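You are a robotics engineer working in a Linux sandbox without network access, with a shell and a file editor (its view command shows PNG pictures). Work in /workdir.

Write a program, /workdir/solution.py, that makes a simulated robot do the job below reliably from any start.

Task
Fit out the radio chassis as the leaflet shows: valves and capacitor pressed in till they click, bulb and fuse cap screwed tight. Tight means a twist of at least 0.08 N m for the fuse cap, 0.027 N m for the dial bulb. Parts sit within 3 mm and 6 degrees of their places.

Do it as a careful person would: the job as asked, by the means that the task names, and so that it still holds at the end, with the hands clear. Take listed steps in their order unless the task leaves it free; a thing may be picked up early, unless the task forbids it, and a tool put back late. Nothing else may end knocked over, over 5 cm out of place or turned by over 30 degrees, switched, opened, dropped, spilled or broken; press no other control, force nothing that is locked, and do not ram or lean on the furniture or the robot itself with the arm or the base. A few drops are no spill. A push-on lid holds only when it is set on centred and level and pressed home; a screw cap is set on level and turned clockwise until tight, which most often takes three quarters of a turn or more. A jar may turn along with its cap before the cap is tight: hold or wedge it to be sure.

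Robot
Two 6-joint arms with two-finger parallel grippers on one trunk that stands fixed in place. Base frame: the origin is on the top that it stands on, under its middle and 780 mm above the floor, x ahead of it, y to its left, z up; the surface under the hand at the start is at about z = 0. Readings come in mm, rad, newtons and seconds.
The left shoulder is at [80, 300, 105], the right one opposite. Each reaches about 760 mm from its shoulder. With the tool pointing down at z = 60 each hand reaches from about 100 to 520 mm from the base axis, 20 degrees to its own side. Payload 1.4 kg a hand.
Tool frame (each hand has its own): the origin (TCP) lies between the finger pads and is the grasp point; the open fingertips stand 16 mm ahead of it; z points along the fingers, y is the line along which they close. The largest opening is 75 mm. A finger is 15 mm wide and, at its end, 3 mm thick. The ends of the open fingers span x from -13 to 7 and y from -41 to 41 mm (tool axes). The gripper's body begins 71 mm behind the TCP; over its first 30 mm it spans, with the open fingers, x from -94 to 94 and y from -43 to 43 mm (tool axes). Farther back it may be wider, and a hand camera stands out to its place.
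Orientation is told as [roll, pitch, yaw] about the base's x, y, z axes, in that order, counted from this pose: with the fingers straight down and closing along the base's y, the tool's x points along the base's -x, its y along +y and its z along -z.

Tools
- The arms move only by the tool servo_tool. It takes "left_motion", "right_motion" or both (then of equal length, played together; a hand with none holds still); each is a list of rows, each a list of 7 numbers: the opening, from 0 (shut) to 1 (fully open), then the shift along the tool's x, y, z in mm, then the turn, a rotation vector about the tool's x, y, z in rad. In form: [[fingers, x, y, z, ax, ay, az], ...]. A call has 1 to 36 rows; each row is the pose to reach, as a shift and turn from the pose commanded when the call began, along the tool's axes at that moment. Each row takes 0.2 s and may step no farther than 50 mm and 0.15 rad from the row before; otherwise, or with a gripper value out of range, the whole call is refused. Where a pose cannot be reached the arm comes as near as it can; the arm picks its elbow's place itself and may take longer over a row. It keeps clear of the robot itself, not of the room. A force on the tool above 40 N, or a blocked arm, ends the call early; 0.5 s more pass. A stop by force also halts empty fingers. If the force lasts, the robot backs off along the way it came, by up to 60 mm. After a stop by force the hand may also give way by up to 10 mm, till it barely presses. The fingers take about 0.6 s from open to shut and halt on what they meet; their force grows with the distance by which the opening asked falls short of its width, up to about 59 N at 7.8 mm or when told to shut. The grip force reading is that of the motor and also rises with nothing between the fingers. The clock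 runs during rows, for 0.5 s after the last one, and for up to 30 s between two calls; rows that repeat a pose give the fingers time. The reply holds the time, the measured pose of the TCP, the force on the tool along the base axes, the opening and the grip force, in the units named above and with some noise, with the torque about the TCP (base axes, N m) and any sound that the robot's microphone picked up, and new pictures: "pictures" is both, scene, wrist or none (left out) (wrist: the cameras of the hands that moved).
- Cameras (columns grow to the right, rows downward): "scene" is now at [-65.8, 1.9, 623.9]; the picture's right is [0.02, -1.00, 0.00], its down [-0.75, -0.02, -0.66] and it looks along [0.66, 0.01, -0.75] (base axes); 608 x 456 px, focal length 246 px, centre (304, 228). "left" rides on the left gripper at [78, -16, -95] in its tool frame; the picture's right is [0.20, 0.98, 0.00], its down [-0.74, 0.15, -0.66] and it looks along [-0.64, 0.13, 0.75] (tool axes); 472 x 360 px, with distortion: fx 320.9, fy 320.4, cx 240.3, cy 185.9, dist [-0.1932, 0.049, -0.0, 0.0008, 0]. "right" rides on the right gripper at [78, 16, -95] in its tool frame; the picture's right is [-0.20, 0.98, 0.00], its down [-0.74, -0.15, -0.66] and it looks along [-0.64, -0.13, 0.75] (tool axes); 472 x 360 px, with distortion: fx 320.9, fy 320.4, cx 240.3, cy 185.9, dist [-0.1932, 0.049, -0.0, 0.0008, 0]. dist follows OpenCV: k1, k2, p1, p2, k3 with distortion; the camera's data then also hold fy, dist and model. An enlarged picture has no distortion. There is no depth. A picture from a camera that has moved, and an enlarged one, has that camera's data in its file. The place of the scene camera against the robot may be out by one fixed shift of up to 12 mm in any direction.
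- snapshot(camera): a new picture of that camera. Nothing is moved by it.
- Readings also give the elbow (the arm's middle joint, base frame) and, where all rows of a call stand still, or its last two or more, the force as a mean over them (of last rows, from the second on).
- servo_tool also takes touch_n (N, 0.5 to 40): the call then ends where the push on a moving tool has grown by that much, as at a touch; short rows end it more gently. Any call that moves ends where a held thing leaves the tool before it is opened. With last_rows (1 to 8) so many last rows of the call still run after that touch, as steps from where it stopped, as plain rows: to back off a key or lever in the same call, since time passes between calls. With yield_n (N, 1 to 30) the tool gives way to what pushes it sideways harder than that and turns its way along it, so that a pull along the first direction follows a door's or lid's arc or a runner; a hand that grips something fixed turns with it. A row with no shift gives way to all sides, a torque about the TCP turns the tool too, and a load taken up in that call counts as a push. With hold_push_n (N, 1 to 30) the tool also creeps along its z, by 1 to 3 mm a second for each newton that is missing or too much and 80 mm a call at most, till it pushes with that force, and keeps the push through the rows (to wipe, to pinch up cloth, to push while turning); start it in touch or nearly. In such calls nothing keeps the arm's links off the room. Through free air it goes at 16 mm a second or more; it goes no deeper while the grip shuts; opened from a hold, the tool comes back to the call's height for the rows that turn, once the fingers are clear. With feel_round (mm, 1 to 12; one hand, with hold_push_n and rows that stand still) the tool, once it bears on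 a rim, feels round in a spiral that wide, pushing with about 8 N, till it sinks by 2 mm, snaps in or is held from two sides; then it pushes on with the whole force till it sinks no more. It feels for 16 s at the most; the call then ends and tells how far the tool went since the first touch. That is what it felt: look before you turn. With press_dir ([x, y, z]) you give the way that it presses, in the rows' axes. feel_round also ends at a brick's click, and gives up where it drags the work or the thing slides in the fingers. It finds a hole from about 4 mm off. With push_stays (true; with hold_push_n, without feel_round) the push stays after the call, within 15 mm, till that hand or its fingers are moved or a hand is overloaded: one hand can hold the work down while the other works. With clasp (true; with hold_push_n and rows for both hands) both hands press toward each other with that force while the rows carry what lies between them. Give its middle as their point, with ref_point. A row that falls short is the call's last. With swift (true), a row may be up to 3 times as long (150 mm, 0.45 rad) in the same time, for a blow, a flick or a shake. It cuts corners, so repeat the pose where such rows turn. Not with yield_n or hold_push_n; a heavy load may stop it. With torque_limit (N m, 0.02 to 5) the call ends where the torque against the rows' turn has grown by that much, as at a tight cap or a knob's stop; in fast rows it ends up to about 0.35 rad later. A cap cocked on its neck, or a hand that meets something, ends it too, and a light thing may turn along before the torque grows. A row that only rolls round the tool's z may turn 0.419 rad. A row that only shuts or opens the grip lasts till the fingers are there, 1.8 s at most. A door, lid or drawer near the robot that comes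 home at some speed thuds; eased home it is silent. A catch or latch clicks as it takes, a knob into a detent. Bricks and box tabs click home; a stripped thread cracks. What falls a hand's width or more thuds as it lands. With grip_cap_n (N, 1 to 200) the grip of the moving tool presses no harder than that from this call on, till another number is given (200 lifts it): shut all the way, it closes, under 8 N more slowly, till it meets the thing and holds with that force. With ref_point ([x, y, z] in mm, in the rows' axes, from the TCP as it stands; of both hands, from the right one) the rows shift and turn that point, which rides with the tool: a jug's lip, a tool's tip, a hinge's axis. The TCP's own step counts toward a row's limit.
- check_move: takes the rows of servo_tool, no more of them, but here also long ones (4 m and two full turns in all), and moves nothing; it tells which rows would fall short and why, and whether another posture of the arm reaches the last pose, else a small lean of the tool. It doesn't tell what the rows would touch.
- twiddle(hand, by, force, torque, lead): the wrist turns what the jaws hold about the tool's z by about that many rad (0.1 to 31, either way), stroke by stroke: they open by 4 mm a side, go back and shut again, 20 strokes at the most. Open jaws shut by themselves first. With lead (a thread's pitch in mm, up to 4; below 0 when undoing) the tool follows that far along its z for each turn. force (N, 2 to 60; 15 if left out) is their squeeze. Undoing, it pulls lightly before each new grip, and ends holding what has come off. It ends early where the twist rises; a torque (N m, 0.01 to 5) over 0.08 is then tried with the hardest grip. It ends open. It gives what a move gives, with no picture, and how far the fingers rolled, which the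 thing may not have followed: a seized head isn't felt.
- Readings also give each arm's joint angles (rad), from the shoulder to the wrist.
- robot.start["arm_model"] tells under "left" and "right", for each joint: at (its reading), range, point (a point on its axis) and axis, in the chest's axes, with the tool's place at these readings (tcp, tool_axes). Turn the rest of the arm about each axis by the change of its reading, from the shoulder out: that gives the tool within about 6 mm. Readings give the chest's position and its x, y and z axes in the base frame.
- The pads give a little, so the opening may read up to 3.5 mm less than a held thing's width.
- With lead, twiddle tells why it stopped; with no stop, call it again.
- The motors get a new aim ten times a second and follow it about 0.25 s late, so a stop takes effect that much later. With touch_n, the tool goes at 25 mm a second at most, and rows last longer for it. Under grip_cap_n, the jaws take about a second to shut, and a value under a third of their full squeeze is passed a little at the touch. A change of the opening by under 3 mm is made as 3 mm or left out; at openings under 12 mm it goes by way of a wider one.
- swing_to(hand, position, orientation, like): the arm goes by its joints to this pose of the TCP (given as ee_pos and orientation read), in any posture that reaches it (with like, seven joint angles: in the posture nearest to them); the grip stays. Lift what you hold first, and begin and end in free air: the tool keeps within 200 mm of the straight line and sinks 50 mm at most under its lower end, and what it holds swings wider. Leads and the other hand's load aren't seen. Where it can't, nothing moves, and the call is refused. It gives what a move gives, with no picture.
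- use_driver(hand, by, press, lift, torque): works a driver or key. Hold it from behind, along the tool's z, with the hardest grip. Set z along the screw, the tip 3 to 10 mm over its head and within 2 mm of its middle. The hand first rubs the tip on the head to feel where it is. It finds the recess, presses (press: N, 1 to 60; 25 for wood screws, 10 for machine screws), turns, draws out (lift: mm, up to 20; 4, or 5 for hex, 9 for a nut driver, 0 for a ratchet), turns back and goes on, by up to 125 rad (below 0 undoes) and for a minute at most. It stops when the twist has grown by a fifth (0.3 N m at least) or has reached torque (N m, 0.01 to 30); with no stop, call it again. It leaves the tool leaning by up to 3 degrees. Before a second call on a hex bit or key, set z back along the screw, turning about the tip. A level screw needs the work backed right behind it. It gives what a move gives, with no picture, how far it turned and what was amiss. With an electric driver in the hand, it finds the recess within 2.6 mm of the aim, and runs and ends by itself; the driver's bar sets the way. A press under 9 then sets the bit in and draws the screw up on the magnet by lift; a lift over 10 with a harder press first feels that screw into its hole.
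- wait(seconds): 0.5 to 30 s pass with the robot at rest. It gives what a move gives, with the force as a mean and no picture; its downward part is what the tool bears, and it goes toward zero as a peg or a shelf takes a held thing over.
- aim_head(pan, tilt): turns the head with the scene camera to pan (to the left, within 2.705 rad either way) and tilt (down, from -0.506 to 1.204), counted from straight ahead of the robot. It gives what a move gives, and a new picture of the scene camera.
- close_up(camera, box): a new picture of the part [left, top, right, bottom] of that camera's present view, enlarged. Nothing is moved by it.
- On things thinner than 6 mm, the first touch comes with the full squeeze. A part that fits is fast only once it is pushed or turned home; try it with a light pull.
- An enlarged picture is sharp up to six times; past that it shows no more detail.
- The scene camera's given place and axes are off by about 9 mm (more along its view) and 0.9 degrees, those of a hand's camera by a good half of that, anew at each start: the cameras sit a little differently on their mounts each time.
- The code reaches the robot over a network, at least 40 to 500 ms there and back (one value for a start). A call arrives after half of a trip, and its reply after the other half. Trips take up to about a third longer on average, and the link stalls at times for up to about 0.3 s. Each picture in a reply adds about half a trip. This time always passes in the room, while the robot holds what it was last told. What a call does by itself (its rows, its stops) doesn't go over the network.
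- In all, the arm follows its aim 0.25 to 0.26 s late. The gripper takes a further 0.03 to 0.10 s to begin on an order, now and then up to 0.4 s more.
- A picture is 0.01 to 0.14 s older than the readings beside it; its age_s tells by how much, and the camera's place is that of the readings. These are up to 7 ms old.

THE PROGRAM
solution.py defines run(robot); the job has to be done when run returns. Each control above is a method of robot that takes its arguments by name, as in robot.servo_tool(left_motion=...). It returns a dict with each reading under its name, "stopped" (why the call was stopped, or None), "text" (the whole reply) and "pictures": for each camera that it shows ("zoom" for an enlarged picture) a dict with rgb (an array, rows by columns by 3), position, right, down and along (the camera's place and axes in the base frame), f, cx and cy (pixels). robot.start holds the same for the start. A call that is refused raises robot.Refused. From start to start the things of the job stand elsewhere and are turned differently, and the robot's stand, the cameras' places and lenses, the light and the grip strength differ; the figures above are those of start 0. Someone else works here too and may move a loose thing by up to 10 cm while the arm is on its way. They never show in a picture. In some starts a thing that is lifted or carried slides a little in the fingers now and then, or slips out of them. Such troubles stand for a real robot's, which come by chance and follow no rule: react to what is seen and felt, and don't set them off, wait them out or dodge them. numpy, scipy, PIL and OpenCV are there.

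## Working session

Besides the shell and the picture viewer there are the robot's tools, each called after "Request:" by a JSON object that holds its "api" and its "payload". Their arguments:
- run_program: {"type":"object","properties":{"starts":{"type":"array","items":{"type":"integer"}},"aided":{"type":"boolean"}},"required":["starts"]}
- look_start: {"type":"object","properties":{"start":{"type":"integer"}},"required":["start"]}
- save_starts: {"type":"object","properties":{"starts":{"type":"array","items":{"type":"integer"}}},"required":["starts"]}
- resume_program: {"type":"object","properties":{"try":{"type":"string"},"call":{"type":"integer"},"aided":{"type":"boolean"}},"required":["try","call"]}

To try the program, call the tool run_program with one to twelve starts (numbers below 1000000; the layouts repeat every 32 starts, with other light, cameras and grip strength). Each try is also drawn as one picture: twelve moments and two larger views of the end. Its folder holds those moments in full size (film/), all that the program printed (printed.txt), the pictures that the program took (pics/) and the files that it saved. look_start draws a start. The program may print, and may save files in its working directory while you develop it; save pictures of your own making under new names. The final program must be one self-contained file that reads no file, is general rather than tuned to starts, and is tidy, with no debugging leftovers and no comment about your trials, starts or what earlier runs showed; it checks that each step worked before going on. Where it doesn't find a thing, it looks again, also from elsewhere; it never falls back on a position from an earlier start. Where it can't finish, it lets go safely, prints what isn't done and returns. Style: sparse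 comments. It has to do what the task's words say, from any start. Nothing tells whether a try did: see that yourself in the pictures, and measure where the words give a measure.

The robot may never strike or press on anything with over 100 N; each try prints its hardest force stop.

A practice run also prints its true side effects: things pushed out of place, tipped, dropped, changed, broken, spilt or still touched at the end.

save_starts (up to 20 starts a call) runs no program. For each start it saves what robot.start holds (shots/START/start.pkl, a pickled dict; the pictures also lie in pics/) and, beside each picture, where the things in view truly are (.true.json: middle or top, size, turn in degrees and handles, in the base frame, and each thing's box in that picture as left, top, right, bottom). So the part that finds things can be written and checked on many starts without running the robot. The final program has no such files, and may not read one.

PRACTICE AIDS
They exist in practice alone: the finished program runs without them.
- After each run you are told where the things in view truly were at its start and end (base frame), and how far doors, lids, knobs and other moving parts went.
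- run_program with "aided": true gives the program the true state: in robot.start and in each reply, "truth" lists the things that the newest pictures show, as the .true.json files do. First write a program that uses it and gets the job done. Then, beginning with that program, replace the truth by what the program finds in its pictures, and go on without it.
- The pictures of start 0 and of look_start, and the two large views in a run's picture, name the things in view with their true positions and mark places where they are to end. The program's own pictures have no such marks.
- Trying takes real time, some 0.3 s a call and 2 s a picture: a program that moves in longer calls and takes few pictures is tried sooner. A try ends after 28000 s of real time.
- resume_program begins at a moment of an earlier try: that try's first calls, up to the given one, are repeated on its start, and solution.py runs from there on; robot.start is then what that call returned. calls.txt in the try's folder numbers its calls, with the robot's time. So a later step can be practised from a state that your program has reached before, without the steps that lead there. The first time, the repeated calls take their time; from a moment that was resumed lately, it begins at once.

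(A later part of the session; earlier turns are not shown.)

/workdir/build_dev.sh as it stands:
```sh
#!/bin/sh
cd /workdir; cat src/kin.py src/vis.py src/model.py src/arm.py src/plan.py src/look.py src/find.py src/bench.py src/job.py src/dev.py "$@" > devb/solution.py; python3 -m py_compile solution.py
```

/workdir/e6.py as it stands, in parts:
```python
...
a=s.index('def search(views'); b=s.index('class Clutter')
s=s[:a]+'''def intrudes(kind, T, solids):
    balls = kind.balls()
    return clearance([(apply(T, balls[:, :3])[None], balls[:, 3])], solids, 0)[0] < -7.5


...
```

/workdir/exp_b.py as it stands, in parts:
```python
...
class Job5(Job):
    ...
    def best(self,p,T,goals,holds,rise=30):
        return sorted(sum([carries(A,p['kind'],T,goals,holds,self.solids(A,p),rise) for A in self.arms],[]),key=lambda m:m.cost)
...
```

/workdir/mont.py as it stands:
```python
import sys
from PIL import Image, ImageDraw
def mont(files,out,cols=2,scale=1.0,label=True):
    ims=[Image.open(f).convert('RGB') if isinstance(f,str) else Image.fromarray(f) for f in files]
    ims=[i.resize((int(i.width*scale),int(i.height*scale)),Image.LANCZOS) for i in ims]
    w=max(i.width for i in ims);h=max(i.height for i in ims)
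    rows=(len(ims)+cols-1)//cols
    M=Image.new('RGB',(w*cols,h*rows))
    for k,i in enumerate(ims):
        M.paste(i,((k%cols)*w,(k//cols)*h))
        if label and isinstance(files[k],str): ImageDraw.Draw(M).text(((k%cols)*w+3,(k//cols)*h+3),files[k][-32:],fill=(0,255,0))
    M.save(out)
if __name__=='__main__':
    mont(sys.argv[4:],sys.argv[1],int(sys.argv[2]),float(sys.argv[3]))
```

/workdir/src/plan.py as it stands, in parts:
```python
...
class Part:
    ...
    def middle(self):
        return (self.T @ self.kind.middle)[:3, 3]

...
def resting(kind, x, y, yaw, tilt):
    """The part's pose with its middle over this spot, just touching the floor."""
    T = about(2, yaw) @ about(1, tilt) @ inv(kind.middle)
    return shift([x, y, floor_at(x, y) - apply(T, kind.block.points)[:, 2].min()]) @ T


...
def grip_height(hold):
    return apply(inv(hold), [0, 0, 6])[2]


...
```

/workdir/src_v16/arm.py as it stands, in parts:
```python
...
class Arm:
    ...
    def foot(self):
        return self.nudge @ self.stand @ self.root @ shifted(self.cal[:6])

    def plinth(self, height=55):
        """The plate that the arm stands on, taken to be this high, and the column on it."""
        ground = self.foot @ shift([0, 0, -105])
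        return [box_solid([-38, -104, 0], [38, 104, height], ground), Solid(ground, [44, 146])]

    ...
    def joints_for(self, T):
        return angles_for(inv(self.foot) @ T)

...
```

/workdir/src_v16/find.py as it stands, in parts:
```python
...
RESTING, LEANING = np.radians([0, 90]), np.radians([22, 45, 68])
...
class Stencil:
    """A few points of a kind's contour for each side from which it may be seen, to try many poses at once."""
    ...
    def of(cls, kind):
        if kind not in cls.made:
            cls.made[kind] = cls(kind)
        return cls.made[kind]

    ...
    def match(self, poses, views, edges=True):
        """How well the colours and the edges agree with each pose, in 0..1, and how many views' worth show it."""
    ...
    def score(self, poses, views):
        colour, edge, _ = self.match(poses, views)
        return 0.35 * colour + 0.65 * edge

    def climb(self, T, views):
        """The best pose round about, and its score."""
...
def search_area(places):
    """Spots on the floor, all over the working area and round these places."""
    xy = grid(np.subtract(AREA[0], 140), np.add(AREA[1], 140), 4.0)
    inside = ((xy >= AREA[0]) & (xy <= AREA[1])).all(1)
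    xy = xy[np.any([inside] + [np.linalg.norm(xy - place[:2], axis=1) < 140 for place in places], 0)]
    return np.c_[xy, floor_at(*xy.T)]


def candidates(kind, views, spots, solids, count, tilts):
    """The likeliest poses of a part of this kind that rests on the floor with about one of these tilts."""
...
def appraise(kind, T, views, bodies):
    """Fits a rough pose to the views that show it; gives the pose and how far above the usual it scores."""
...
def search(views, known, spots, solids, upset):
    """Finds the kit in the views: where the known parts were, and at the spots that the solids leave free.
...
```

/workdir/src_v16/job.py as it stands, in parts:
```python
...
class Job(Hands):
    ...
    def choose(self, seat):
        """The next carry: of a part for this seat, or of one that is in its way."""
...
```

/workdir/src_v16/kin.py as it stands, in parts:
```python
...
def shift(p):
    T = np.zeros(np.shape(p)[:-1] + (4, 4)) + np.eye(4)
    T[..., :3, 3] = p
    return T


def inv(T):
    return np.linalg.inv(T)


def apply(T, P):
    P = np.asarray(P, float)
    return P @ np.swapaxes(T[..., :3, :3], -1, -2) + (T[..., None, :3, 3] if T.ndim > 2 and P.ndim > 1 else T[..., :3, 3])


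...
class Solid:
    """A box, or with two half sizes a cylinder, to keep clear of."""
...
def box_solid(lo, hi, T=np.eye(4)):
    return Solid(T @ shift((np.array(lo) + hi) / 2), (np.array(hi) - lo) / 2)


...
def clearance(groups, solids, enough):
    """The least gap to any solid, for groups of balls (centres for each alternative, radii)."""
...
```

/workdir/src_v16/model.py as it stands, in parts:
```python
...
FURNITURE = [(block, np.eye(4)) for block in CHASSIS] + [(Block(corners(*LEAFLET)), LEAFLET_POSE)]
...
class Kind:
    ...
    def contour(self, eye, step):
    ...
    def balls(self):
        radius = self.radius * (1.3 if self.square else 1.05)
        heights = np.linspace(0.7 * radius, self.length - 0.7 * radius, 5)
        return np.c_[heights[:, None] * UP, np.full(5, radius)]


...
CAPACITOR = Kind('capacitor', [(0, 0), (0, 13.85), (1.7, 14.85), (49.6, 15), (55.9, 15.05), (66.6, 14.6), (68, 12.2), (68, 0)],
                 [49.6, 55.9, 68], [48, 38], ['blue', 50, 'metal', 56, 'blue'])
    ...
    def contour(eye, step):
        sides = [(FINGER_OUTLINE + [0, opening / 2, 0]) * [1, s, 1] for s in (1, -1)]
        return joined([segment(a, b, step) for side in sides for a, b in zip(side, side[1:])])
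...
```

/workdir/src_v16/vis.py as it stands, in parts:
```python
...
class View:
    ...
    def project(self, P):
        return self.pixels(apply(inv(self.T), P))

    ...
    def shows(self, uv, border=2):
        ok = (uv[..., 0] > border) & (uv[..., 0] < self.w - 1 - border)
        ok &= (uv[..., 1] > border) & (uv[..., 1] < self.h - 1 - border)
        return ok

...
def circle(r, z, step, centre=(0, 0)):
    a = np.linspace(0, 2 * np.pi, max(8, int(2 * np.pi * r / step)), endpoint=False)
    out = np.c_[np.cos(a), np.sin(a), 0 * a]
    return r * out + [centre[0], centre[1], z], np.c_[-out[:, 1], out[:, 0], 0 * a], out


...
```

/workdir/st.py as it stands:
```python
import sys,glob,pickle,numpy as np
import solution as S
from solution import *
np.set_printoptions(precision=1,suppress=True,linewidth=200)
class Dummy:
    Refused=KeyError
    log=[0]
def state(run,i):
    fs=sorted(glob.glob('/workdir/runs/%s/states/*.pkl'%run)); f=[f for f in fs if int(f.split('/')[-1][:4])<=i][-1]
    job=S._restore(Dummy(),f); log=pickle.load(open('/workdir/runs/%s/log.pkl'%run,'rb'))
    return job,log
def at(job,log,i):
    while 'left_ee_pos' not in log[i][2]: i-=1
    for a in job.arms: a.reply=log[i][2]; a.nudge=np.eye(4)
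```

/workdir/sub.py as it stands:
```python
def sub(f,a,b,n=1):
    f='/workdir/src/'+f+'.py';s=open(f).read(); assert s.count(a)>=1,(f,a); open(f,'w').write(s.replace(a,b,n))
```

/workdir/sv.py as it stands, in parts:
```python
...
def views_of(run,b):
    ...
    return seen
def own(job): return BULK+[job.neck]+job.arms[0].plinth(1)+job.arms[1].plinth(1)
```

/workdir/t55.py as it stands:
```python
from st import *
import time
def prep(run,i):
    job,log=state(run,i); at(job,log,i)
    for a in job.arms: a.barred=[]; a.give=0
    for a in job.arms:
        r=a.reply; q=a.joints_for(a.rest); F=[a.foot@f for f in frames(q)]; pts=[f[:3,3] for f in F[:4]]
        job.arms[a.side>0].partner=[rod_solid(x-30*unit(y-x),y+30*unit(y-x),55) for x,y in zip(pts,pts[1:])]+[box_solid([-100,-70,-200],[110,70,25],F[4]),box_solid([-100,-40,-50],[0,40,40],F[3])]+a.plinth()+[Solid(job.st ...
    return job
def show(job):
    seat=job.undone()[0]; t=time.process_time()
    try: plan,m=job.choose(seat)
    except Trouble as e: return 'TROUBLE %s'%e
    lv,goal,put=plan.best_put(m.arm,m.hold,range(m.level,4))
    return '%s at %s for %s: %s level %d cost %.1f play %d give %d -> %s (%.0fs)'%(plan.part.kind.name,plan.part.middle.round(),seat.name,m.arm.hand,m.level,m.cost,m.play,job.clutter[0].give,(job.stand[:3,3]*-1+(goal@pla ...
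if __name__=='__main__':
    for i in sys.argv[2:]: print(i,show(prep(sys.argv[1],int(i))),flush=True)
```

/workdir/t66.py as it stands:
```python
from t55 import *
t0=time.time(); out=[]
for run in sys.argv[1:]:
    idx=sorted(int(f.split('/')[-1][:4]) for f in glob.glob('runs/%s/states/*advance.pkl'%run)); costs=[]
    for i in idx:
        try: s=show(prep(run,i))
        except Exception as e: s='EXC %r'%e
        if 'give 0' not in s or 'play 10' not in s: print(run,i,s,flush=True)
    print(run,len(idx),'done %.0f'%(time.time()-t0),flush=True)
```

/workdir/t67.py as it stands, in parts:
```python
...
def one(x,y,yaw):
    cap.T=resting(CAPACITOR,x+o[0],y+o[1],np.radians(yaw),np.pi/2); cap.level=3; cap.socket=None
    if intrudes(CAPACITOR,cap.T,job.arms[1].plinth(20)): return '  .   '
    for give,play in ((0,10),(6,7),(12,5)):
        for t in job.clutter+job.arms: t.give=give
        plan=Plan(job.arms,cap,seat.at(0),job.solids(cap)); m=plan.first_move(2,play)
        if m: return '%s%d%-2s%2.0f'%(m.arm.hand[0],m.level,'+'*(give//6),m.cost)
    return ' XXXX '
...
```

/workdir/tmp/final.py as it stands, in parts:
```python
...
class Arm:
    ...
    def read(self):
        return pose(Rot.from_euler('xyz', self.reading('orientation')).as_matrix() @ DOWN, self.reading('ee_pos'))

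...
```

```bash
cd /workdir; cp tmp/final_v5.py solution.py; cut -c1-420 runs/040_start248/notes.txt | grep -v sight | head -20; ls runs/040_start248/states; ls runs/040_start248/pics/*.png | sed 's/.*\///' | sort -n | head -5;  ls runs/040_start248/pics/*.png | wc -l
```

```text
81 INCOMPLETE 12 []
116 INCOMPLETE 12 []
156 INCOMPLETE 12 []
156 survey 12 large valve -0.00 [ 41.  43. 103.] [-0. -0.  1.]; bulb -0.07 [  -7. -146.   74.] [0. 0. 1.]; fuse cap -0.12 [  46. -135.   76.] [-0.  0.  1.]; red valve 0.09 [  76. -216.   48.] [-0. -0.  1.]; copper coil 0.11 [  90. -276.   36.] [-0.  0.  1.]; screening can 0.08 [-170.  352.   37.] [ 0. -0.  1.]; screening can 0.08 [  0. 216.  45.] [ 0. -0.  1.]; screening can 0.07 [  12. -203.   44.] [0. 0. 1.]; small
158 TROUBLE no capacitor was found
199 INCOMPLETE 12 []
234 INCOMPLETE 12 []
274 INCOMPLETE 12 []
274 survey 12 large valve -0.00 [ 41.  43. 103.] [-0. -0.  1.]; bulb -0.07 [  -7. -146.   74.] [0. 0. 1.]; fuse cap -0.12 [  46. -135.   76.] [-0.  0.  1.]; red valve 0.09 [  76. -215.   48.] [-0. -0.  1.]; copper coil 0.12 [  90. -276.   36.] [-0.  0.  1.]; screening can 0.09 [-170.  352.   37.] [ 0. -0.  1.]; screening can 0.07 [  0. 216.  45.] [ 0. -0.  1.]; screening can 0.06 [  12. -203.   44.] [0. 0. 1.]; small
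276 TROUBLE no capacitor was found
317 INCOMPLETE 12 []
352 INCOMPLETE 12 []
392 INCOMPLETE 12 []
392 survey 12 large valve -0.00 [ 41.  43. 103.] [-0. -0.  1.]; bulb -0.07 [  -7. -146.   74.] [0. 0. 1.]; fuse cap -0.12 [  46. -135.   76.] [-0.  0.  1.]; red valve 0.09 [  76. -216.   48.] [-0. -0.  1.]; copper coil 0.11 [  90. -277.   37.] [0. 0. 1.]; screening can 0.09 [-170.  352.   37.] [ 0. -0.  1.]; screening can 0.08 [  0. 216.  45.] [ 0. -0.  1.]; screening can 0.07 [  12. -203.   44.] [0. 0. 1.]; small va
394 TROUBLE no capacitor was found
435 INCOMPLETE 12 []
470 INCOMPLETE 12 []
510 INCOMPLETE 12 []
510 survey 12 large valve -0.00 [ 41.  43. 103.] [-0. -0.  1.]; bulb -0.07 [  -7. -146.   74.] [0. 0. 1.]; fuse cap -0.12 [  46. -135.   76.] [-0.  0.  1.]; screening can 0.09 [-170.  352.   37.] [ 0. -0.  1.]; red valve 0.09 [  76. -216.   49.] [-0. -0.  1.]; copper coil 0.11 [  90. -276.   37.] [-0.  0.  1.]; screening can 0.08 [  0. 216.  45.] [ 0. -0.  1.]; screening can 0.06 [  12. -203.   44.] [0. 0. 1.]; small
512 FAILED calls
0158_advance.pkl
0276_advance.pkl
0394_advance.pkl
508_left.png
509_right.png
512_scene.png
513_zoom.png
514_zoom.png
243
```

```bash
cd /workdir && cat > t70.py <<'EOF'
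from sv import *
job,log,views=views_of('040_start248',156); o=job.stand[:3,3]; print(o,[a.foot[:3,3] for a in job.arms])
st=Stencil.of(CAPACITOR); best=[]
for yaw in (43,223):
    T,s=st.climb(resting(CAPACITOR,129-390.3,-260+80,np.radians(yaw),np.pi/2),views); best.append((s,T))
    print(yaw,s,(T@CAPACITOR.middle)[:3,3],T[:3,2],st.match(T[None],views),[(v.call,round(float(st.match(T[None],[v])[2][0]),2),round(float(st.score(T[None],[v])[0]),2)) for v in views if st.match(T[None],[v])[2][0]>0.1])
    print(' appraise',appraise(CAPACITOR,T,views,FURNITURE)[1]); b=CAPACITOR.balls()
    print(' clear',[round(float(clearance([(apply(T,b[:,:3])[None],b[:,3])],[s],50)[0]),1) for s in own(job)[-5:]])
print([((T@CAPACITOR.middle)[:3,3],s) for T,s in candidates(CAPACITOR,views,search_area([]),own(job),6,RESTING)][:4])
T=max(best,key=lambda b:b[0])[1]; ims=[]
for v in views:
    P,_=CAPACITOR.contour(apply(inv(T),v.T[:3,3]),2); Q=apply(inv(v.T)@T,P); uv=v.project(apply(T,P))
    if Q[:,2].min()>30 and v.shows(uv).any():
        im=np.clip(v.rgb,0,255).astype(np.uint8).copy()
        for u in uv: cv2.circle(im,tuple(np.round(u).astype(int).tolist()),0,(0,255,0),-1)
        ims.append(cv2.resize(im[...,::-1],(472,360)))
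cv2.imwrite('tmp/m.png',np.hstack(ims[:4]))
EOF
time ./pyd t70.py
```

```text
[-397.1   78.5    0. ] [array([-331. ,  382.3,  110.8]), array([-316.3, -220.9,  107. ])]
43 0.8917078555434388 [-262.6 -179.7   15. ] [0.7 0.7 0. ] (array([1.]), array([0.9]), array([2.4])) [(118, 1.0, 0.81), (142, 1.0, 0.82), (144, 0.41, 0.69)]
 appraise 0.12140735781047785
 clear [50.0, 50.0, 50.0, -4.0, -14.5]
223 0.701614593372739 [-263.2 -181.5   15.8] [-0.7 -0.7  0.1] (array([0.8]), array([0.6]), array([2.7])) [(118, 1.0, 0.68), (142, 1.0, 0.63), (144, 0.7, 0.57)]
 appraise -0.09875609688449982
 clear [50.0, 50.0, 50.0, -1.6, -16.1]
[(array([-262.5, -179. ,   15.3]), np.float64(0.8926985650716329)), (array([-273. , -190.9,   14.8]), np.float64(0.7149598090384259)), (array([-262.6, -180. ,   16.2]), np.float64(0.7081221813082759)), (array([-268.6, -185.6,   14.2]), np.float64(0.6820538359554982))]
real	0m9.513s
user	0m9.080s
sys	0m0.216s
```

```bash
cd /workdir && cat > ed7.py <<'EOF'
from sub import sub
sub('arm', """    def plinth(self, height=55):
        \"\"\"The plate that the arm stands on, taken to be this high, and the column on it.\"\"\"
        ground = self.foot @ shift([0, 0, -105])
        return [box_solid([-38, -104, 0], [38, 104, height], ground), Solid(ground, [44, 146])]
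""", """    def plinth(self, trim=0):
        \"\"\"The room that the arm's base plate and column take, less so much all round.\"\"\"
        ground = self.stand @ self.root @ shift([0, 0, -105])
        return [Solid(ground, np.subtract(half, trim)) for half in ([38, 104, 55], [44, 146])]
""")
sub('bench', "self.arms[0].plinth(1) + self.arms[1].plinth(1)", "self.arms[0].plinth(15) + self.arms[1].plinth(15)")
EOF
./py ed7.py && ./build_dev.sh && sed -i 's/plinth(1)/plinth(15)/g' sv.py && sed -i 's/job.arms\[1\].plinth(20)/job.arms[1].plinth(5)/' t67.py && cat > t71.py <<'EOF'
from sv import *
import t55
job,log,views=views_of('040_start248',156); t=time.time()
parts=search(views,[],search_area([]),own(job),[]); print(time.time()-t,[(p.kind.name,p.middle.round().tolist(),round(float(p.merit),2)) for p in parts if np.linalg.norm(p.middle[:2]+[300,200])<200 or p.merit<0])
job=t55.prep('040_start248',158); job.parts=parts; job.seats=[job.seats[4]]; print(t55.show(job))
plan,m=job.choose(job.seats[0]); print(grip_height(m.hold),np.degrees(np.arctan2(-m.hold[0,2],-m.hold[2,2])),m.arm.joints_for(m.pick))
EOF
(./pyd t67.py 036_start221 300 > tmp/r1.txt 2>&1; ./pyd t67.py 036_start219 300 >> tmp/r1.txt 2>&1;  ./pyd t55.py 036_start219 794 >> tmp/r1.txt; ./pyd t55.py 036_start211 540 >> tmp/r1.txt; ./pyd t55.py 035_start219 595 >> tmp/r1.txt) & ./pyd t71.py; wait; cat tmp/r1.txt
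```

```text
102.84745621681213 [('capacitor', [-262.0, -180.0, 16.0], 0.12), ('small valve', [70.0, 356.0, 20.0], -0.01), ('silver coil', [-91.0, 266.0, 39.0], -0.05), ('bulb', [-8.0, -146.0, 74.0], -0.07)]
capacitor at [-262. -180.   16.] for capacitor: left level 1 cost 9.0 play 7 give 0 -> [191. -78.  34.] (2s)
63.015035054457314 54.99999999999998 [-1.2  1.   0.9  1.1  0.6 -2. ]
left offset [array([-4.,  3.,  3.]), array([-15.,  -3.,   1.])]
right offset [array([-8., -0.,  1.]), array([  6., -10.,  -8.])]
244 r2+ 17 r2+ 17 248 l1  10  XXXX 
left offset [array([ 5., -2.,  3.]), array([13., 15., -8.])]
right offset [array([ 8., -5.,  4.]), array([ 3.,  1., -3.])]
244 r2  14 r2+ 12 248 r1++13  XXXX 
794 screening can at [-196.  394.   35.] for right: left level 1 cost 3.4 play 10 give 0 -> [255.  16.  35.] (1s)
540 small valve at [-207.  184.   12.] for middle: left level 2 cost 9.0 play 10 give 0 -> [168. -77.  11.] (2s)
595 small valve at [-272.  -98.   31.] for middle: right level 0 cost 0.9 play 5 give 12 -> [357. -70.  88.] (1s)
```

```bash
cd /workdir && cat > ed7.py <<'EOF'
from sub import sub
sub('plan', """        tilts = np.r_[-125, -110, -100:-75:10, -70, -62, -55, -48, -40:45:10, 48, 55, 62, 70, 80:105:10, 110, 125]
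""", """        steep = np.r_[48, 55, 62, 70, 80, 90, 100, 110, 125, [118, 132] if play < 10 else []]
        tilts = np.r_[-np.sort(steep)[::-1], -40:45:10, np.sort(steep)]
""")
sub('plan', """        steep = np.r_[48, 55, 62, 70, 80, 90, 100, 110, 125, [118, 132] if play < 10 else []]
        tilts = np.r_[-np.sort(steep)[::-1], -40:45:10, np.sort(steep)]
""", """        steep = np.array([48, 55, 62, 70, 80, 90, 100, 110] + ([118, 125, 132] if play < 10 else [125]))
        tilts = np.r_[-steep[::-1], -40:45:10, steep]
""")
EOF
./py ed7.py && ./build_dev.sh && (./pyd t67.py 036_start221 300 > tmp/r1.txt 2>&1; ./pyd t67.py 036_start219 300 >> tmp/r1.txt 2>&1) & sleep 3; cd /workdir; timeout 60 ./pyd t66.py 036_start218; wait; cat tmp/r1.txt; rm -rf src_v16; cp -r src src_v16; ./py final.py solution.py && cp solution.py tmp/final_v5.py; : > tmp/steps; awk 'length>140' solution.py; python3 -m pyflakes solution.py 2>/dev/null | head; grep -c "note(" solution.py
```

```text
036_start218 31 done 20
left offset [array([-4.,  3.,  3.]), array([-15.,  -3.,   1.])]
right offset [array([-8., -0.,  1.]), array([  6., -10.,  -8.])]
244 r2+ 17 r2+ 17 248 l1  10 l2++10
left offset [array([ 5., -2.,  3.]), array([13., 15., -8.])]
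right offset [array([ 8., -5.,  4.]), array([ 3.,  1., -3.])]
244 r2  14 r2+ 12 248 r1++13 r2++18
unused in contour {'eye'}
2204 lines; longest 145 ; over 140: 1
        own = np.minimum(own, clearance([(P, radii + 8 - self.give / 2) for P, radii in groups] + guarded, self.plinth() + self.partner, enough))
0
```

```bash
cd /workdir && cat > ed7.py <<'EOF'
from sub import sub
sub('arm', """        own = np.minimum(own, clearance([(P, radii + 8 - self.give / 2) for P, radii in groups] + guarded, self.plinth() + self.partner, enough))
""", """        guarded += [(P, radii + 8 - self.give / 2) for P, radii in groups]
        own = np.minimum(own, clearance(guarded, self.plinth() + self.partner, enough))
""")
EOF
./py ed7.py && ./build_dev.sh && ./pyd t55.py 036_start219 794 && rm -rf src_v16 && cp -r src src_v16 && ./py final.py solution.py && cp solution.py tmp/final_v5.py && python3 -c "import ast;ast.parse(open('/workdir/solution.py').read())" && grep -n "#" solution.py | grep -v "# ----" | cut -c1-170; head -14 solution.py
```

```text
794 screening can at [-196.  394.   35.] for right: left level 1 cost 3.4 play 10 give 0 -> [255.  16.  35.] (1s)
unused in contour {'eye'}
2205 lines; longest 138 ; over 140: 0
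387:# x, y, outer radius, inner radius, height
449:# ranges of brightness, warmth and redness against the board
567:# the wrist and its motor, in the frame of the wrist's yaw joint
587:# shift and turn of the foot, joint offsets, give per N m, shift and turn of the camera
860:        # the robot keeps clear of itself by its readings, with a wide berth for the fingers
1328:            # upright sides mirror the table
1441:    # chance matches come more easily to a free pose and to a single view
1535:        # what is low on the board is shadow
1550:# x, y, z, azimuth, lean and roll of the left tool for looks at the chassis
1554:# spots of the table's left half, each with the side from which the hand's camera looks at it
1732:# the foot's height when set on the thread and when tight, and the squeeze and twist to screw with
1735:# how a part may sit in the fingers, and how it may slide there, in the tool's axes
1737:# how a part may stand in its socket, and how it may be off when sunk too little or when knocked
"""Fits out the radio chassis: finds each part, stands it up if need be, and sets it in its socket."""
import cv2
import numpy as np
from scipy import ndimage
from scipy.optimize import milp
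from scipy.spatial import ConvexHull
from scipy.spatial.transform import Rotation as Rot

cv2.setNumThreads(1)


class Trouble(Exception):
    """A step has not gone as it should."""
```

Request:
{"api": "run_program", "payload": {"starts": [276,280,224,225,226,227]}}

```text
start 276: the program ran to its end; ended at 1892 s after 949 calls; force stops 0; side effects: none; picture: runs/041_start276/film.png
truly, at the start (base frame, mm): radio chassis middle [384.0, -80.0, 59.0], turned -90.0 degrees; screening can middle [390.0, 135.0, 44.0], turned -90.0 degrees; screening can middle [240.0, 221.0, 16.0], turned 90.0 degrees; screening can middle [390.0, -295.0, 44.0], turned -90.0 degrees; silver coil middle [455.0, 226.0, 37.0], turned -139.0 degrees; copper coil middle [190.0, -443.0, 28.0], turned -146.0 degrees; fuse cartridge middle [295.0, -271.0, 27.0], turned 78.0 degrees; small valve middle [253.0, 82.0, 16.0], turned -129.0 degrees; small valve middle [325.0, 329.0, 11.0], turned -153.0 degrees; small valve middle [527.0, 261.0, 15.0], turned -72.0 degrees; large valve middle [448.0, 115.0, 28.0], turned -5.0 degrees; red valve middle [465.0, -295.0, 49.0], turned -90.0 degrees; blue capacitor middle [237.0, -360.0, 15.0], turned -8.0 degrees; fuse cap middle [390.0, -453.0, 24.0], turned -129.0 degrees; dial bulb middle [441.0, -471.0, 8.0], turned 30.0 degrees; radio board middle [390.0, -80.0, 9.0], turned -90.0 degrees
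truly, at the end (base frame, mm): radio chassis middle [384.0, -80.0, 59.0], turned -90.0 degrees; screening can middle [350.0, 45.0, 92.0], turned -131.0 degrees; screening can middle [350.0, -179.0, 92.0], turned -176.0 degrees; screening can middle [350.0, -67.0, 92.0], turned -48.0 degrees; silver coil middle [351.0, -11.0, 85.0], turned -91.0 degrees; copper coil middle [350.0, -123.0, 85.0], turned -180.0 degrees; small valve middle [351.0, 45.0, 88.0], turned 1.0 degrees; small valve middle [350.0, -67.0, 88.0], turned -128.0 degrees; large valve middle [430.0, -37.0, 103.0], turned 29.0 degrees; red valve middle [430.0, -157.0, 97.0], turned -76.0 degrees; blue capacitor middle [430.0, -98.0, 91.0], turned 58.0 degrees; fuse cap middle [435.0, -215.0, 84.0], turned -92.0 degrees; dial bulb middle [382.0, -225.0, 74.0], turned 146.0 degrees; rechargeable battery middle [300.0, -540.0, 25.0], turned -71.0 degrees; battery middle [240.0, -540.0, 25.0], turned -48.0 degrees; rechargeable battery middle [300.0, -585.0, 25.0], turned -180.0 degrees
truly, parts that move: number wheel turns from 0 (shut) to 270 (open) degrees: 0 at the start, 0 to 0 on the way, 0 at the end
Setback with the small valve: the small valve is not where it was
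All 14 parts are fitted.

start 280: the program ran to its end; ended at 1880 s after 881 calls; force stops 0; side effects: none; picture: runs/041_start280/film.png
truly, at the start (base frame, mm): radio chassis middle [384.0, -80.0, 59.0], turned -90.0 degrees; screening can middle [390.0, 135.0, 44.0], turned -90.0 degrees; screening can middle [221.0, 271.0, 35.0], turned 104.0 degrees; screening can middle [402.0, -283.0, 44.0], turned -163.0 degrees; silver coil middle [299.0, 185.0, 37.0], turned -87.0 degrees; copper coil middle [479.0, -356.0, 37.0], turned -151.0 degrees; fuse cartridge middle [315.0, -295.0, 27.0], turned -90.0 degrees; small valve middle [290.0, 134.0, 20.0], turned 117.0 degrees; small valve middle [458.0, 276.0, 20.0], turned -99.0 degrees; small valve middle [381.0, 341.0, 11.0], turned 76.0 degrees; large valve middle [465.0, 135.0, 55.0], turned -90.0 degrees; red valve middle [465.0, -295.0, 49.0], turned -90.0 degrees; blue capacitor middle [230.0, -398.0, 15.0], turned 36.0 degrees; fuse cap middle [390.0, -451.0, 24.0], turned 4.0 degrees; dial bulb middle [429.0, -425.0, 17.0], turned -27.0 degrees; radio board middle [390.0, -80.0, 9.0], turned -90.0 degrees
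truly, at the end (base frame, mm): radio chassis middle [384.0, -80.0, 59.0], turned -90.0 degrees; screening can middle [351.0, 45.0, 92.0], turned -118.0 degrees; screening can middle [351.0, -179.0, 92.0], turned 47.0 degrees; screening can middle [350.0, -67.0, 92.0], turned -170.0 degrees; silver coil middle [351.0, -11.0, 85.0], turned -90.0 degrees; copper coil middle [351.0, -123.0, 85.0], turned -180.0 degrees; small valve middle [351.0, -67.0, 88.0], turned 143.0 degrees; small valve middle [351.0, 45.0, 88.0], turned 152.0 degrees; large valve middle [431.0, -37.0, 103.0], turned -107.0 degrees; red valve middle [431.0, -157.0, 97.0], turned -82.0 degrees; blue capacitor middle [431.0, -98.0, 91.0], turned -77.0 degrees; fuse cap middle [436.0, -215.0, 84.0], turned 29.0 degrees; dial bulb middle [383.0, -225.0, 74.0], turned -118.0 degrees; battery middle [240.0, -540.0, 25.0], turned -48.0 degrees; rechargeable battery middle [300.0, -540.0, 25.0], turned -71.0 degrees; battery middle [240.0, -585.0, 25.0], turned 161.0 degrees
truly, parts that move: number wheel turns from 0 (shut) to 270 (open) degrees: 0 at the start, 0 to 0 on the way, 0 at the end; coin counter switch slides from 0 (shut) to 25 (open) mm: 0 at the start, 0 to 0 on the way, 0 at the end
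Setback with the capacitor: the capacitor is not where it was
All 14 parts are fitted.

start 224: the program ran to its end; ended at 1372 s after 848 calls; force stops 0; side effects: none; picture: runs/041_start224/film.png
truly, at the start (base frame, mm): radio chassis middle [384.0, 20.0, 59.0], turned -90.0 degrees; screening can middle [390.0, 235.0, 44.0], turned -90.0 degrees; screening can middle [236.0, 249.0, 16.0], turned -88.0 degrees; screening can middle [359.0, -183.0, 44.0], turned -180.0 degrees; copper coil middle [283.0, -234.0, 37.0], turned -113.0 degrees; fuse cartridge middle [276.0, -110.0, 27.0], turned -15.0 degrees; small valve middle [259.0, 99.0, 11.0], turned 172.0 degrees; small valve middle [469.0, 380.0, 20.0], turned -137.0 degrees; small valve middle [496.0, 314.0, 20.0], turned 17.0 degrees; large valve middle [465.0, 235.0, 55.0], turned -90.0 degrees; red valve middle [465.0, -195.0, 49.0], turned -90.0 degrees; blue capacitor middle [397.0, -426.0, 15.0], turned 45.0 degrees; fuse cap middle [375.0, -305.0, 24.0], turned 109.0 degrees; dial bulb middle [416.0, -210.0, 17.0], turned 121.0 degrees; rechargeable battery middle [300.0, -440.0, 25.0], turned -71.0 degrees; number wheel middle [505.0, -470.0, 52.0], turned to 0.0 degrees (shut 0.0, open 270.0)
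truly, at the end (base frame, mm): radio chassis middle [384.0, 20.0, 59.0], turned -90.0 degrees; screening can middle [351.0, 145.0, 92.0], turned -110.0 degrees; screening can middle [351.0, -78.0, 92.0], turned 117.0 degrees; screening can middle [351.0, 34.0, 92.0], turned -150.0 degrees; silver coil middle [351.0, 89.0, 85.0], turned 179.0 degrees; copper coil middle [351.0, -23.0, 85.0], turned -90.0 degrees; small valve middle [351.0, 145.0, 88.0], turned 68.0 degrees; small valve middle [350.0, 33.0, 88.0], turned -78.0 degrees; large valve middle [430.0, 63.0, 103.0], turned -116.0 degrees; red valve middle [430.0, -57.0, 97.0], turned -92.0 degrees; blue capacitor middle [430.0, 2.0, 91.0], turned -139.0 degrees; fuse cap middle [435.0, -115.0, 84.0], turned 136.0 degrees; dial bulb middle [382.0, -125.0, 74.0], turned 145.0 degrees; battery middle [240.0, -440.0, 25.0], turned -48.0 degrees; rechargeable battery middle [300.0, -440.0, 25.0], turned -71.0 degrees; battery middle [240.0, -485.0, 25.0], turned 161.0 degrees
truly, parts that move: number wheel turns from 0 (shut) to 270 (open) degrees: 0 at the start, 0 to 0 on the way, 0 at the end; coin counter switch slides from 0 (shut) to 25 (open) mm: 0 at the start, 0 to 0 on the way, 0 at the end
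All 14 parts are fitted.

start 225: the program ran to its end; ended at 1545 s after 917 calls; force stops 0; side effects: none; picture: runs/041_start225/film.png
truly, at the start (base frame, mm): radio chassis middle [384.0, -80.0, 59.0], turned -90.0 degrees; screening can middle [390.0, 135.0, 44.0], turned -90.0 degrees; screening can middle [366.0, 245.0, 44.0], turned -157.0 degrees; screening can middle [375.0, -279.0, 44.0], turned -108.0 degrees; silver coil middle [458.0, 245.0, 37.0], turned -120.0 degrees; copper coil middle [405.0, -413.0, 37.0], turned 5.0 degrees; fuse cartridge middle [255.0, -236.0, 6.0], turned -90.0 degrees; small valve middle [307.0, 116.0, 20.0], turned -6.0 degrees; small valve middle [291.0, 241.0, 20.0], turned 86.0 degrees; small valve middle [377.0, 328.0, 11.0], turned 16.0 degrees; large valve middle [465.0, 135.0, 55.0], turned -90.0 degrees; red valve middle [465.0, -295.0, 49.0], turned -90.0 degrees; blue capacitor middle [478.0, -443.0, 24.0], turned 167.0 degrees; fuse cap middle [347.0, -426.0, 24.0], turned -86.0 degrees; dial bulb middle [451.0, -387.0, 17.0], turned 72.0 degrees; radio board middle [390.0, -80.0, 9.0], turned -90.0 degrees
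truly, at the end (base frame, mm): radio chassis middle [384.0, -80.0, 59.0], turned -90.0 degrees; screening can middle [351.0, -67.0, 92.0], turned -123.0 degrees; screening can middle [350.0, 44.0, 92.0], turned 165.0 degrees; screening can middle [350.0, -180.0, 92.0], turned -179.0 degrees; silver coil middle [350.0, -12.0, 85.0], turned -90.0 degrees; copper coil middle [350.0, -123.0, 85.0], turned 0.0 degrees; small valve middle [350.0, 45.0, 88.0], turned 2.0 degrees; large valve middle [430.0, -37.0, 103.0], turned -109.0 degrees; red valve middle [430.0, -157.0, 97.0], turned -71.0 degrees; blue capacitor middle [430.0, -98.0, 91.0], turned 14.0 degrees; fuse cap middle [435.0, -215.0, 84.0], turned -77.0 degrees; dial bulb middle [382.0, -225.0, 74.0], turned -139.0 degrees; rechargeable battery middle [300.0, -540.0, 25.0], turned -71.0 degrees; battery middle [240.0, -540.0, 25.0], turned -48.0 degrees; rechargeable battery middle [300.0, -585.0, 25.0], turned -180.0 degrees; battery middle [240.0, -585.0, 25.0], turned 161.0 degrees
truly, parts that move: number wheel turns from 0 (shut) to 270 (open) degrees: 0 at the start, 0 to 0 on the way, 0 at the end; coin counter switch slides from 0 (shut) to 25 (open) mm: 0 at the start, 0 to 0 on the way, 0 at the end
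Setback with the capacitor: the right arm was stopped: stopped in row 11 (right hand): the held thing left the tool; the commanded pose is now the measured one
All 14 parts are fitted.

start 226: the program ran to its end; ended at 1373 s after 846 calls; force stops 0; side effects: none; picture: runs/041_start226/film.png
truly, at the start (base frame, mm): radio chassis middle [384.0, -80.0, 59.0], turned -90.0 degrees; screening can middle [390.0, 135.0, 44.0], turned -90.0 degrees; screening can middle [455.0, 330.0, 17.0], turned -1.0 degrees; screening can middle [362.0, -298.0, 44.0], turned -42.0 degrees; silver coil middle [402.0, 236.0, 37.0], turned -13.0 degrees; copper coil middle [528.0, -440.0, 28.0], turned 177.0 degrees; fuse cartridge middle [315.0, -295.0, 27.0], turned -90.0 degrees; small valve middle [220.0, 62.0, 11.0], turned -20.0 degrees; small valve middle [327.0, 328.0, 11.0], turned -172.0 degrees; small valve middle [368.0, 332.0, 11.0], turned 76.0 degrees; large valve middle [465.0, 135.0, 55.0], turned -90.0 degrees; red valve middle [452.0, -291.0, 25.0], turned -39.0 degrees; blue capacitor middle [477.0, -430.0, 24.0], turned 148.0 degrees; fuse cap middle [351.0, -453.0, 24.0], turned 106.0 degrees; radio board middle [390.0, -80.0, 9.0], turned -90.0 degrees; radio leaflet middle [605.0, -80.0, 133.0], turned -90.0 degrees
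truly, at the end (base frame, mm): radio chassis middle [384.0, -80.0, 59.0], turned -90.0 degrees; screening can middle [351.0, 45.0, 92.0], turned -120.0 degrees; screening can middle [350.0, -179.0, 92.0], turned 83.0 degrees; screening can middle [350.0, -68.0, 92.0], turned -3.0 degrees; silver coil middle [351.0, -11.0, 85.0], turned 0.0 degrees; copper coil middle [351.0, -123.0, 85.0], turned 180.0 degrees; small valve middle [350.0, -179.0, 88.0], turned 116.0 degrees; small valve middle [350.0, -67.0, 88.0], turned 85.0 degrees; large valve middle [430.0, -37.0, 103.0], turned -112.0 degrees; red valve middle [430.0, -157.0, 97.0], turned 144.0 degrees; blue capacitor middle [430.0, -98.0, 91.0], turned -175.0 degrees; fuse cap middle [435.0, -215.0, 84.0], turned 149.0 degrees; dial bulb middle [382.0, -225.0, 74.0], turned -116.0 degrees; rechargeable battery middle [300.0, -540.0, 25.0], turned -71.0 degrees; battery middle [240.0, -540.0, 25.0], turned -48.0 degrees; rechargeable battery middle [300.0, -585.0, 25.0], turned -180.0 degrees
truly, parts that move: number wheel turns from 0 (shut) to 270 (open) degrees: 0 at the start, 0 to 0 on the way, 0 at the end; coin counter switch slides from 0 (shut) to 25 (open) mm: 0 at the start, 0 to 0 on the way, 0 at the end
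All 14 parts are fitted.

start 227: the program ran to its end; ended at 1620 s after 853 calls; force stops 0; side effects: none; picture: runs/041_start227/film.png
truly, at the start (base frame, mm): radio chassis middle [384.0, 20.0, 59.0], turned -90.0 degrees; screening can middle [390.0, 235.0, 44.0], turned -90.0 degrees; screening can middle [368.0, -199.0, 44.0], turned 169.0 degrees; silver coil middle [405.0, 357.0, 37.0], turned 137.0 degrees; copper coil middle [422.0, -288.0, 37.0], turned -19.0 degrees; fuse cartridge middle [276.0, -166.0, 27.0], turned -63.0 degrees; small valve middle [254.0, 193.0, 16.0], turned -139.0 degrees; small valve middle [574.0, 262.0, 11.0], turned -28.0 degrees; small valve middle [448.0, 319.0, 20.0], turned 10.0 degrees; large valve middle [465.0, 235.0, 55.0], turned -90.0 degrees; red valve middle [451.0, -177.0, 24.0], turned 100.0 degrees; blue capacitor middle [425.0, -344.0, 24.0], turned -149.0 degrees; fuse cap middle [352.0, -309.0, 24.0], turned -168.0 degrees; dial bulb middle [504.0, -310.0, 17.0], turned 61.0 degrees; rechargeable battery middle [300.0, -440.0, 25.0], turned -71.0 degrees; number wheel middle [505.0, -470.0, 52.0], turned to 0.0 degrees (shut 0.0, open 270.0)
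truly, at the end (base frame, mm): radio chassis middle [384.0, 20.0, 59.0], turned -90.0 degrees; screening can middle [351.0, 145.0, 92.0], turned -114.0 degrees; screening can middle [352.0, 34.0, 92.0], turned -89.0 degrees; screening can middle [351.0, -79.0, 92.0], turned -169.0 degrees; silver coil middle [351.0, 89.0, 85.0], turned 179.0 degrees; copper coil middle [351.0, -23.0, 85.0], turned 0.0 degrees; small valve middle [351.0, -79.0, 88.0], turned -30.0 degrees; small valve middle [351.0, 145.0, 88.0], turned 86.0 degrees; large valve middle [431.0, 63.0, 103.0], turned -106.0 degrees; red valve middle [431.0, -57.0, 97.0], turned -100.0 degrees; blue capacitor middle [431.0, 2.0, 91.0], turned 152.0 degrees; fuse cap middle [436.0, -115.0, 84.0], turned -126.0 degrees; dial bulb middle [383.0, -125.0, 74.0], turned 116.0 degrees; rechargeable battery middle [300.0, -440.0, 25.0], turned -71.0 degrees; battery middle [240.0, -440.0, 25.0], turned -48.0 degrees; rechargeable battery middle [300.0, -485.0, 25.0], turned -180.0 degrees
truly, parts that move: number wheel turns from 0 (shut) to 270 (open) degrees: 0 at the start, 0 to 0 on the way, 0 at the end; coin counter switch slides from 0 (shut) to 25 (open) mm: 0 at the start, 0 to 0 on the way, 0 at the end
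All 14 parts are fitted.
```

```bash
cd /workdir; ./py mont.py tmp/m.png 3 0.9 $(for s in 276 280 224 225 226 227; do d=/workdir/runs/041_start$s/pics; echo $d/$(ls $d | grep zoom.png | sort -n | tail -1); done); cmp solution.py tmp/final_v5.py && echo same
```

```text
same
```

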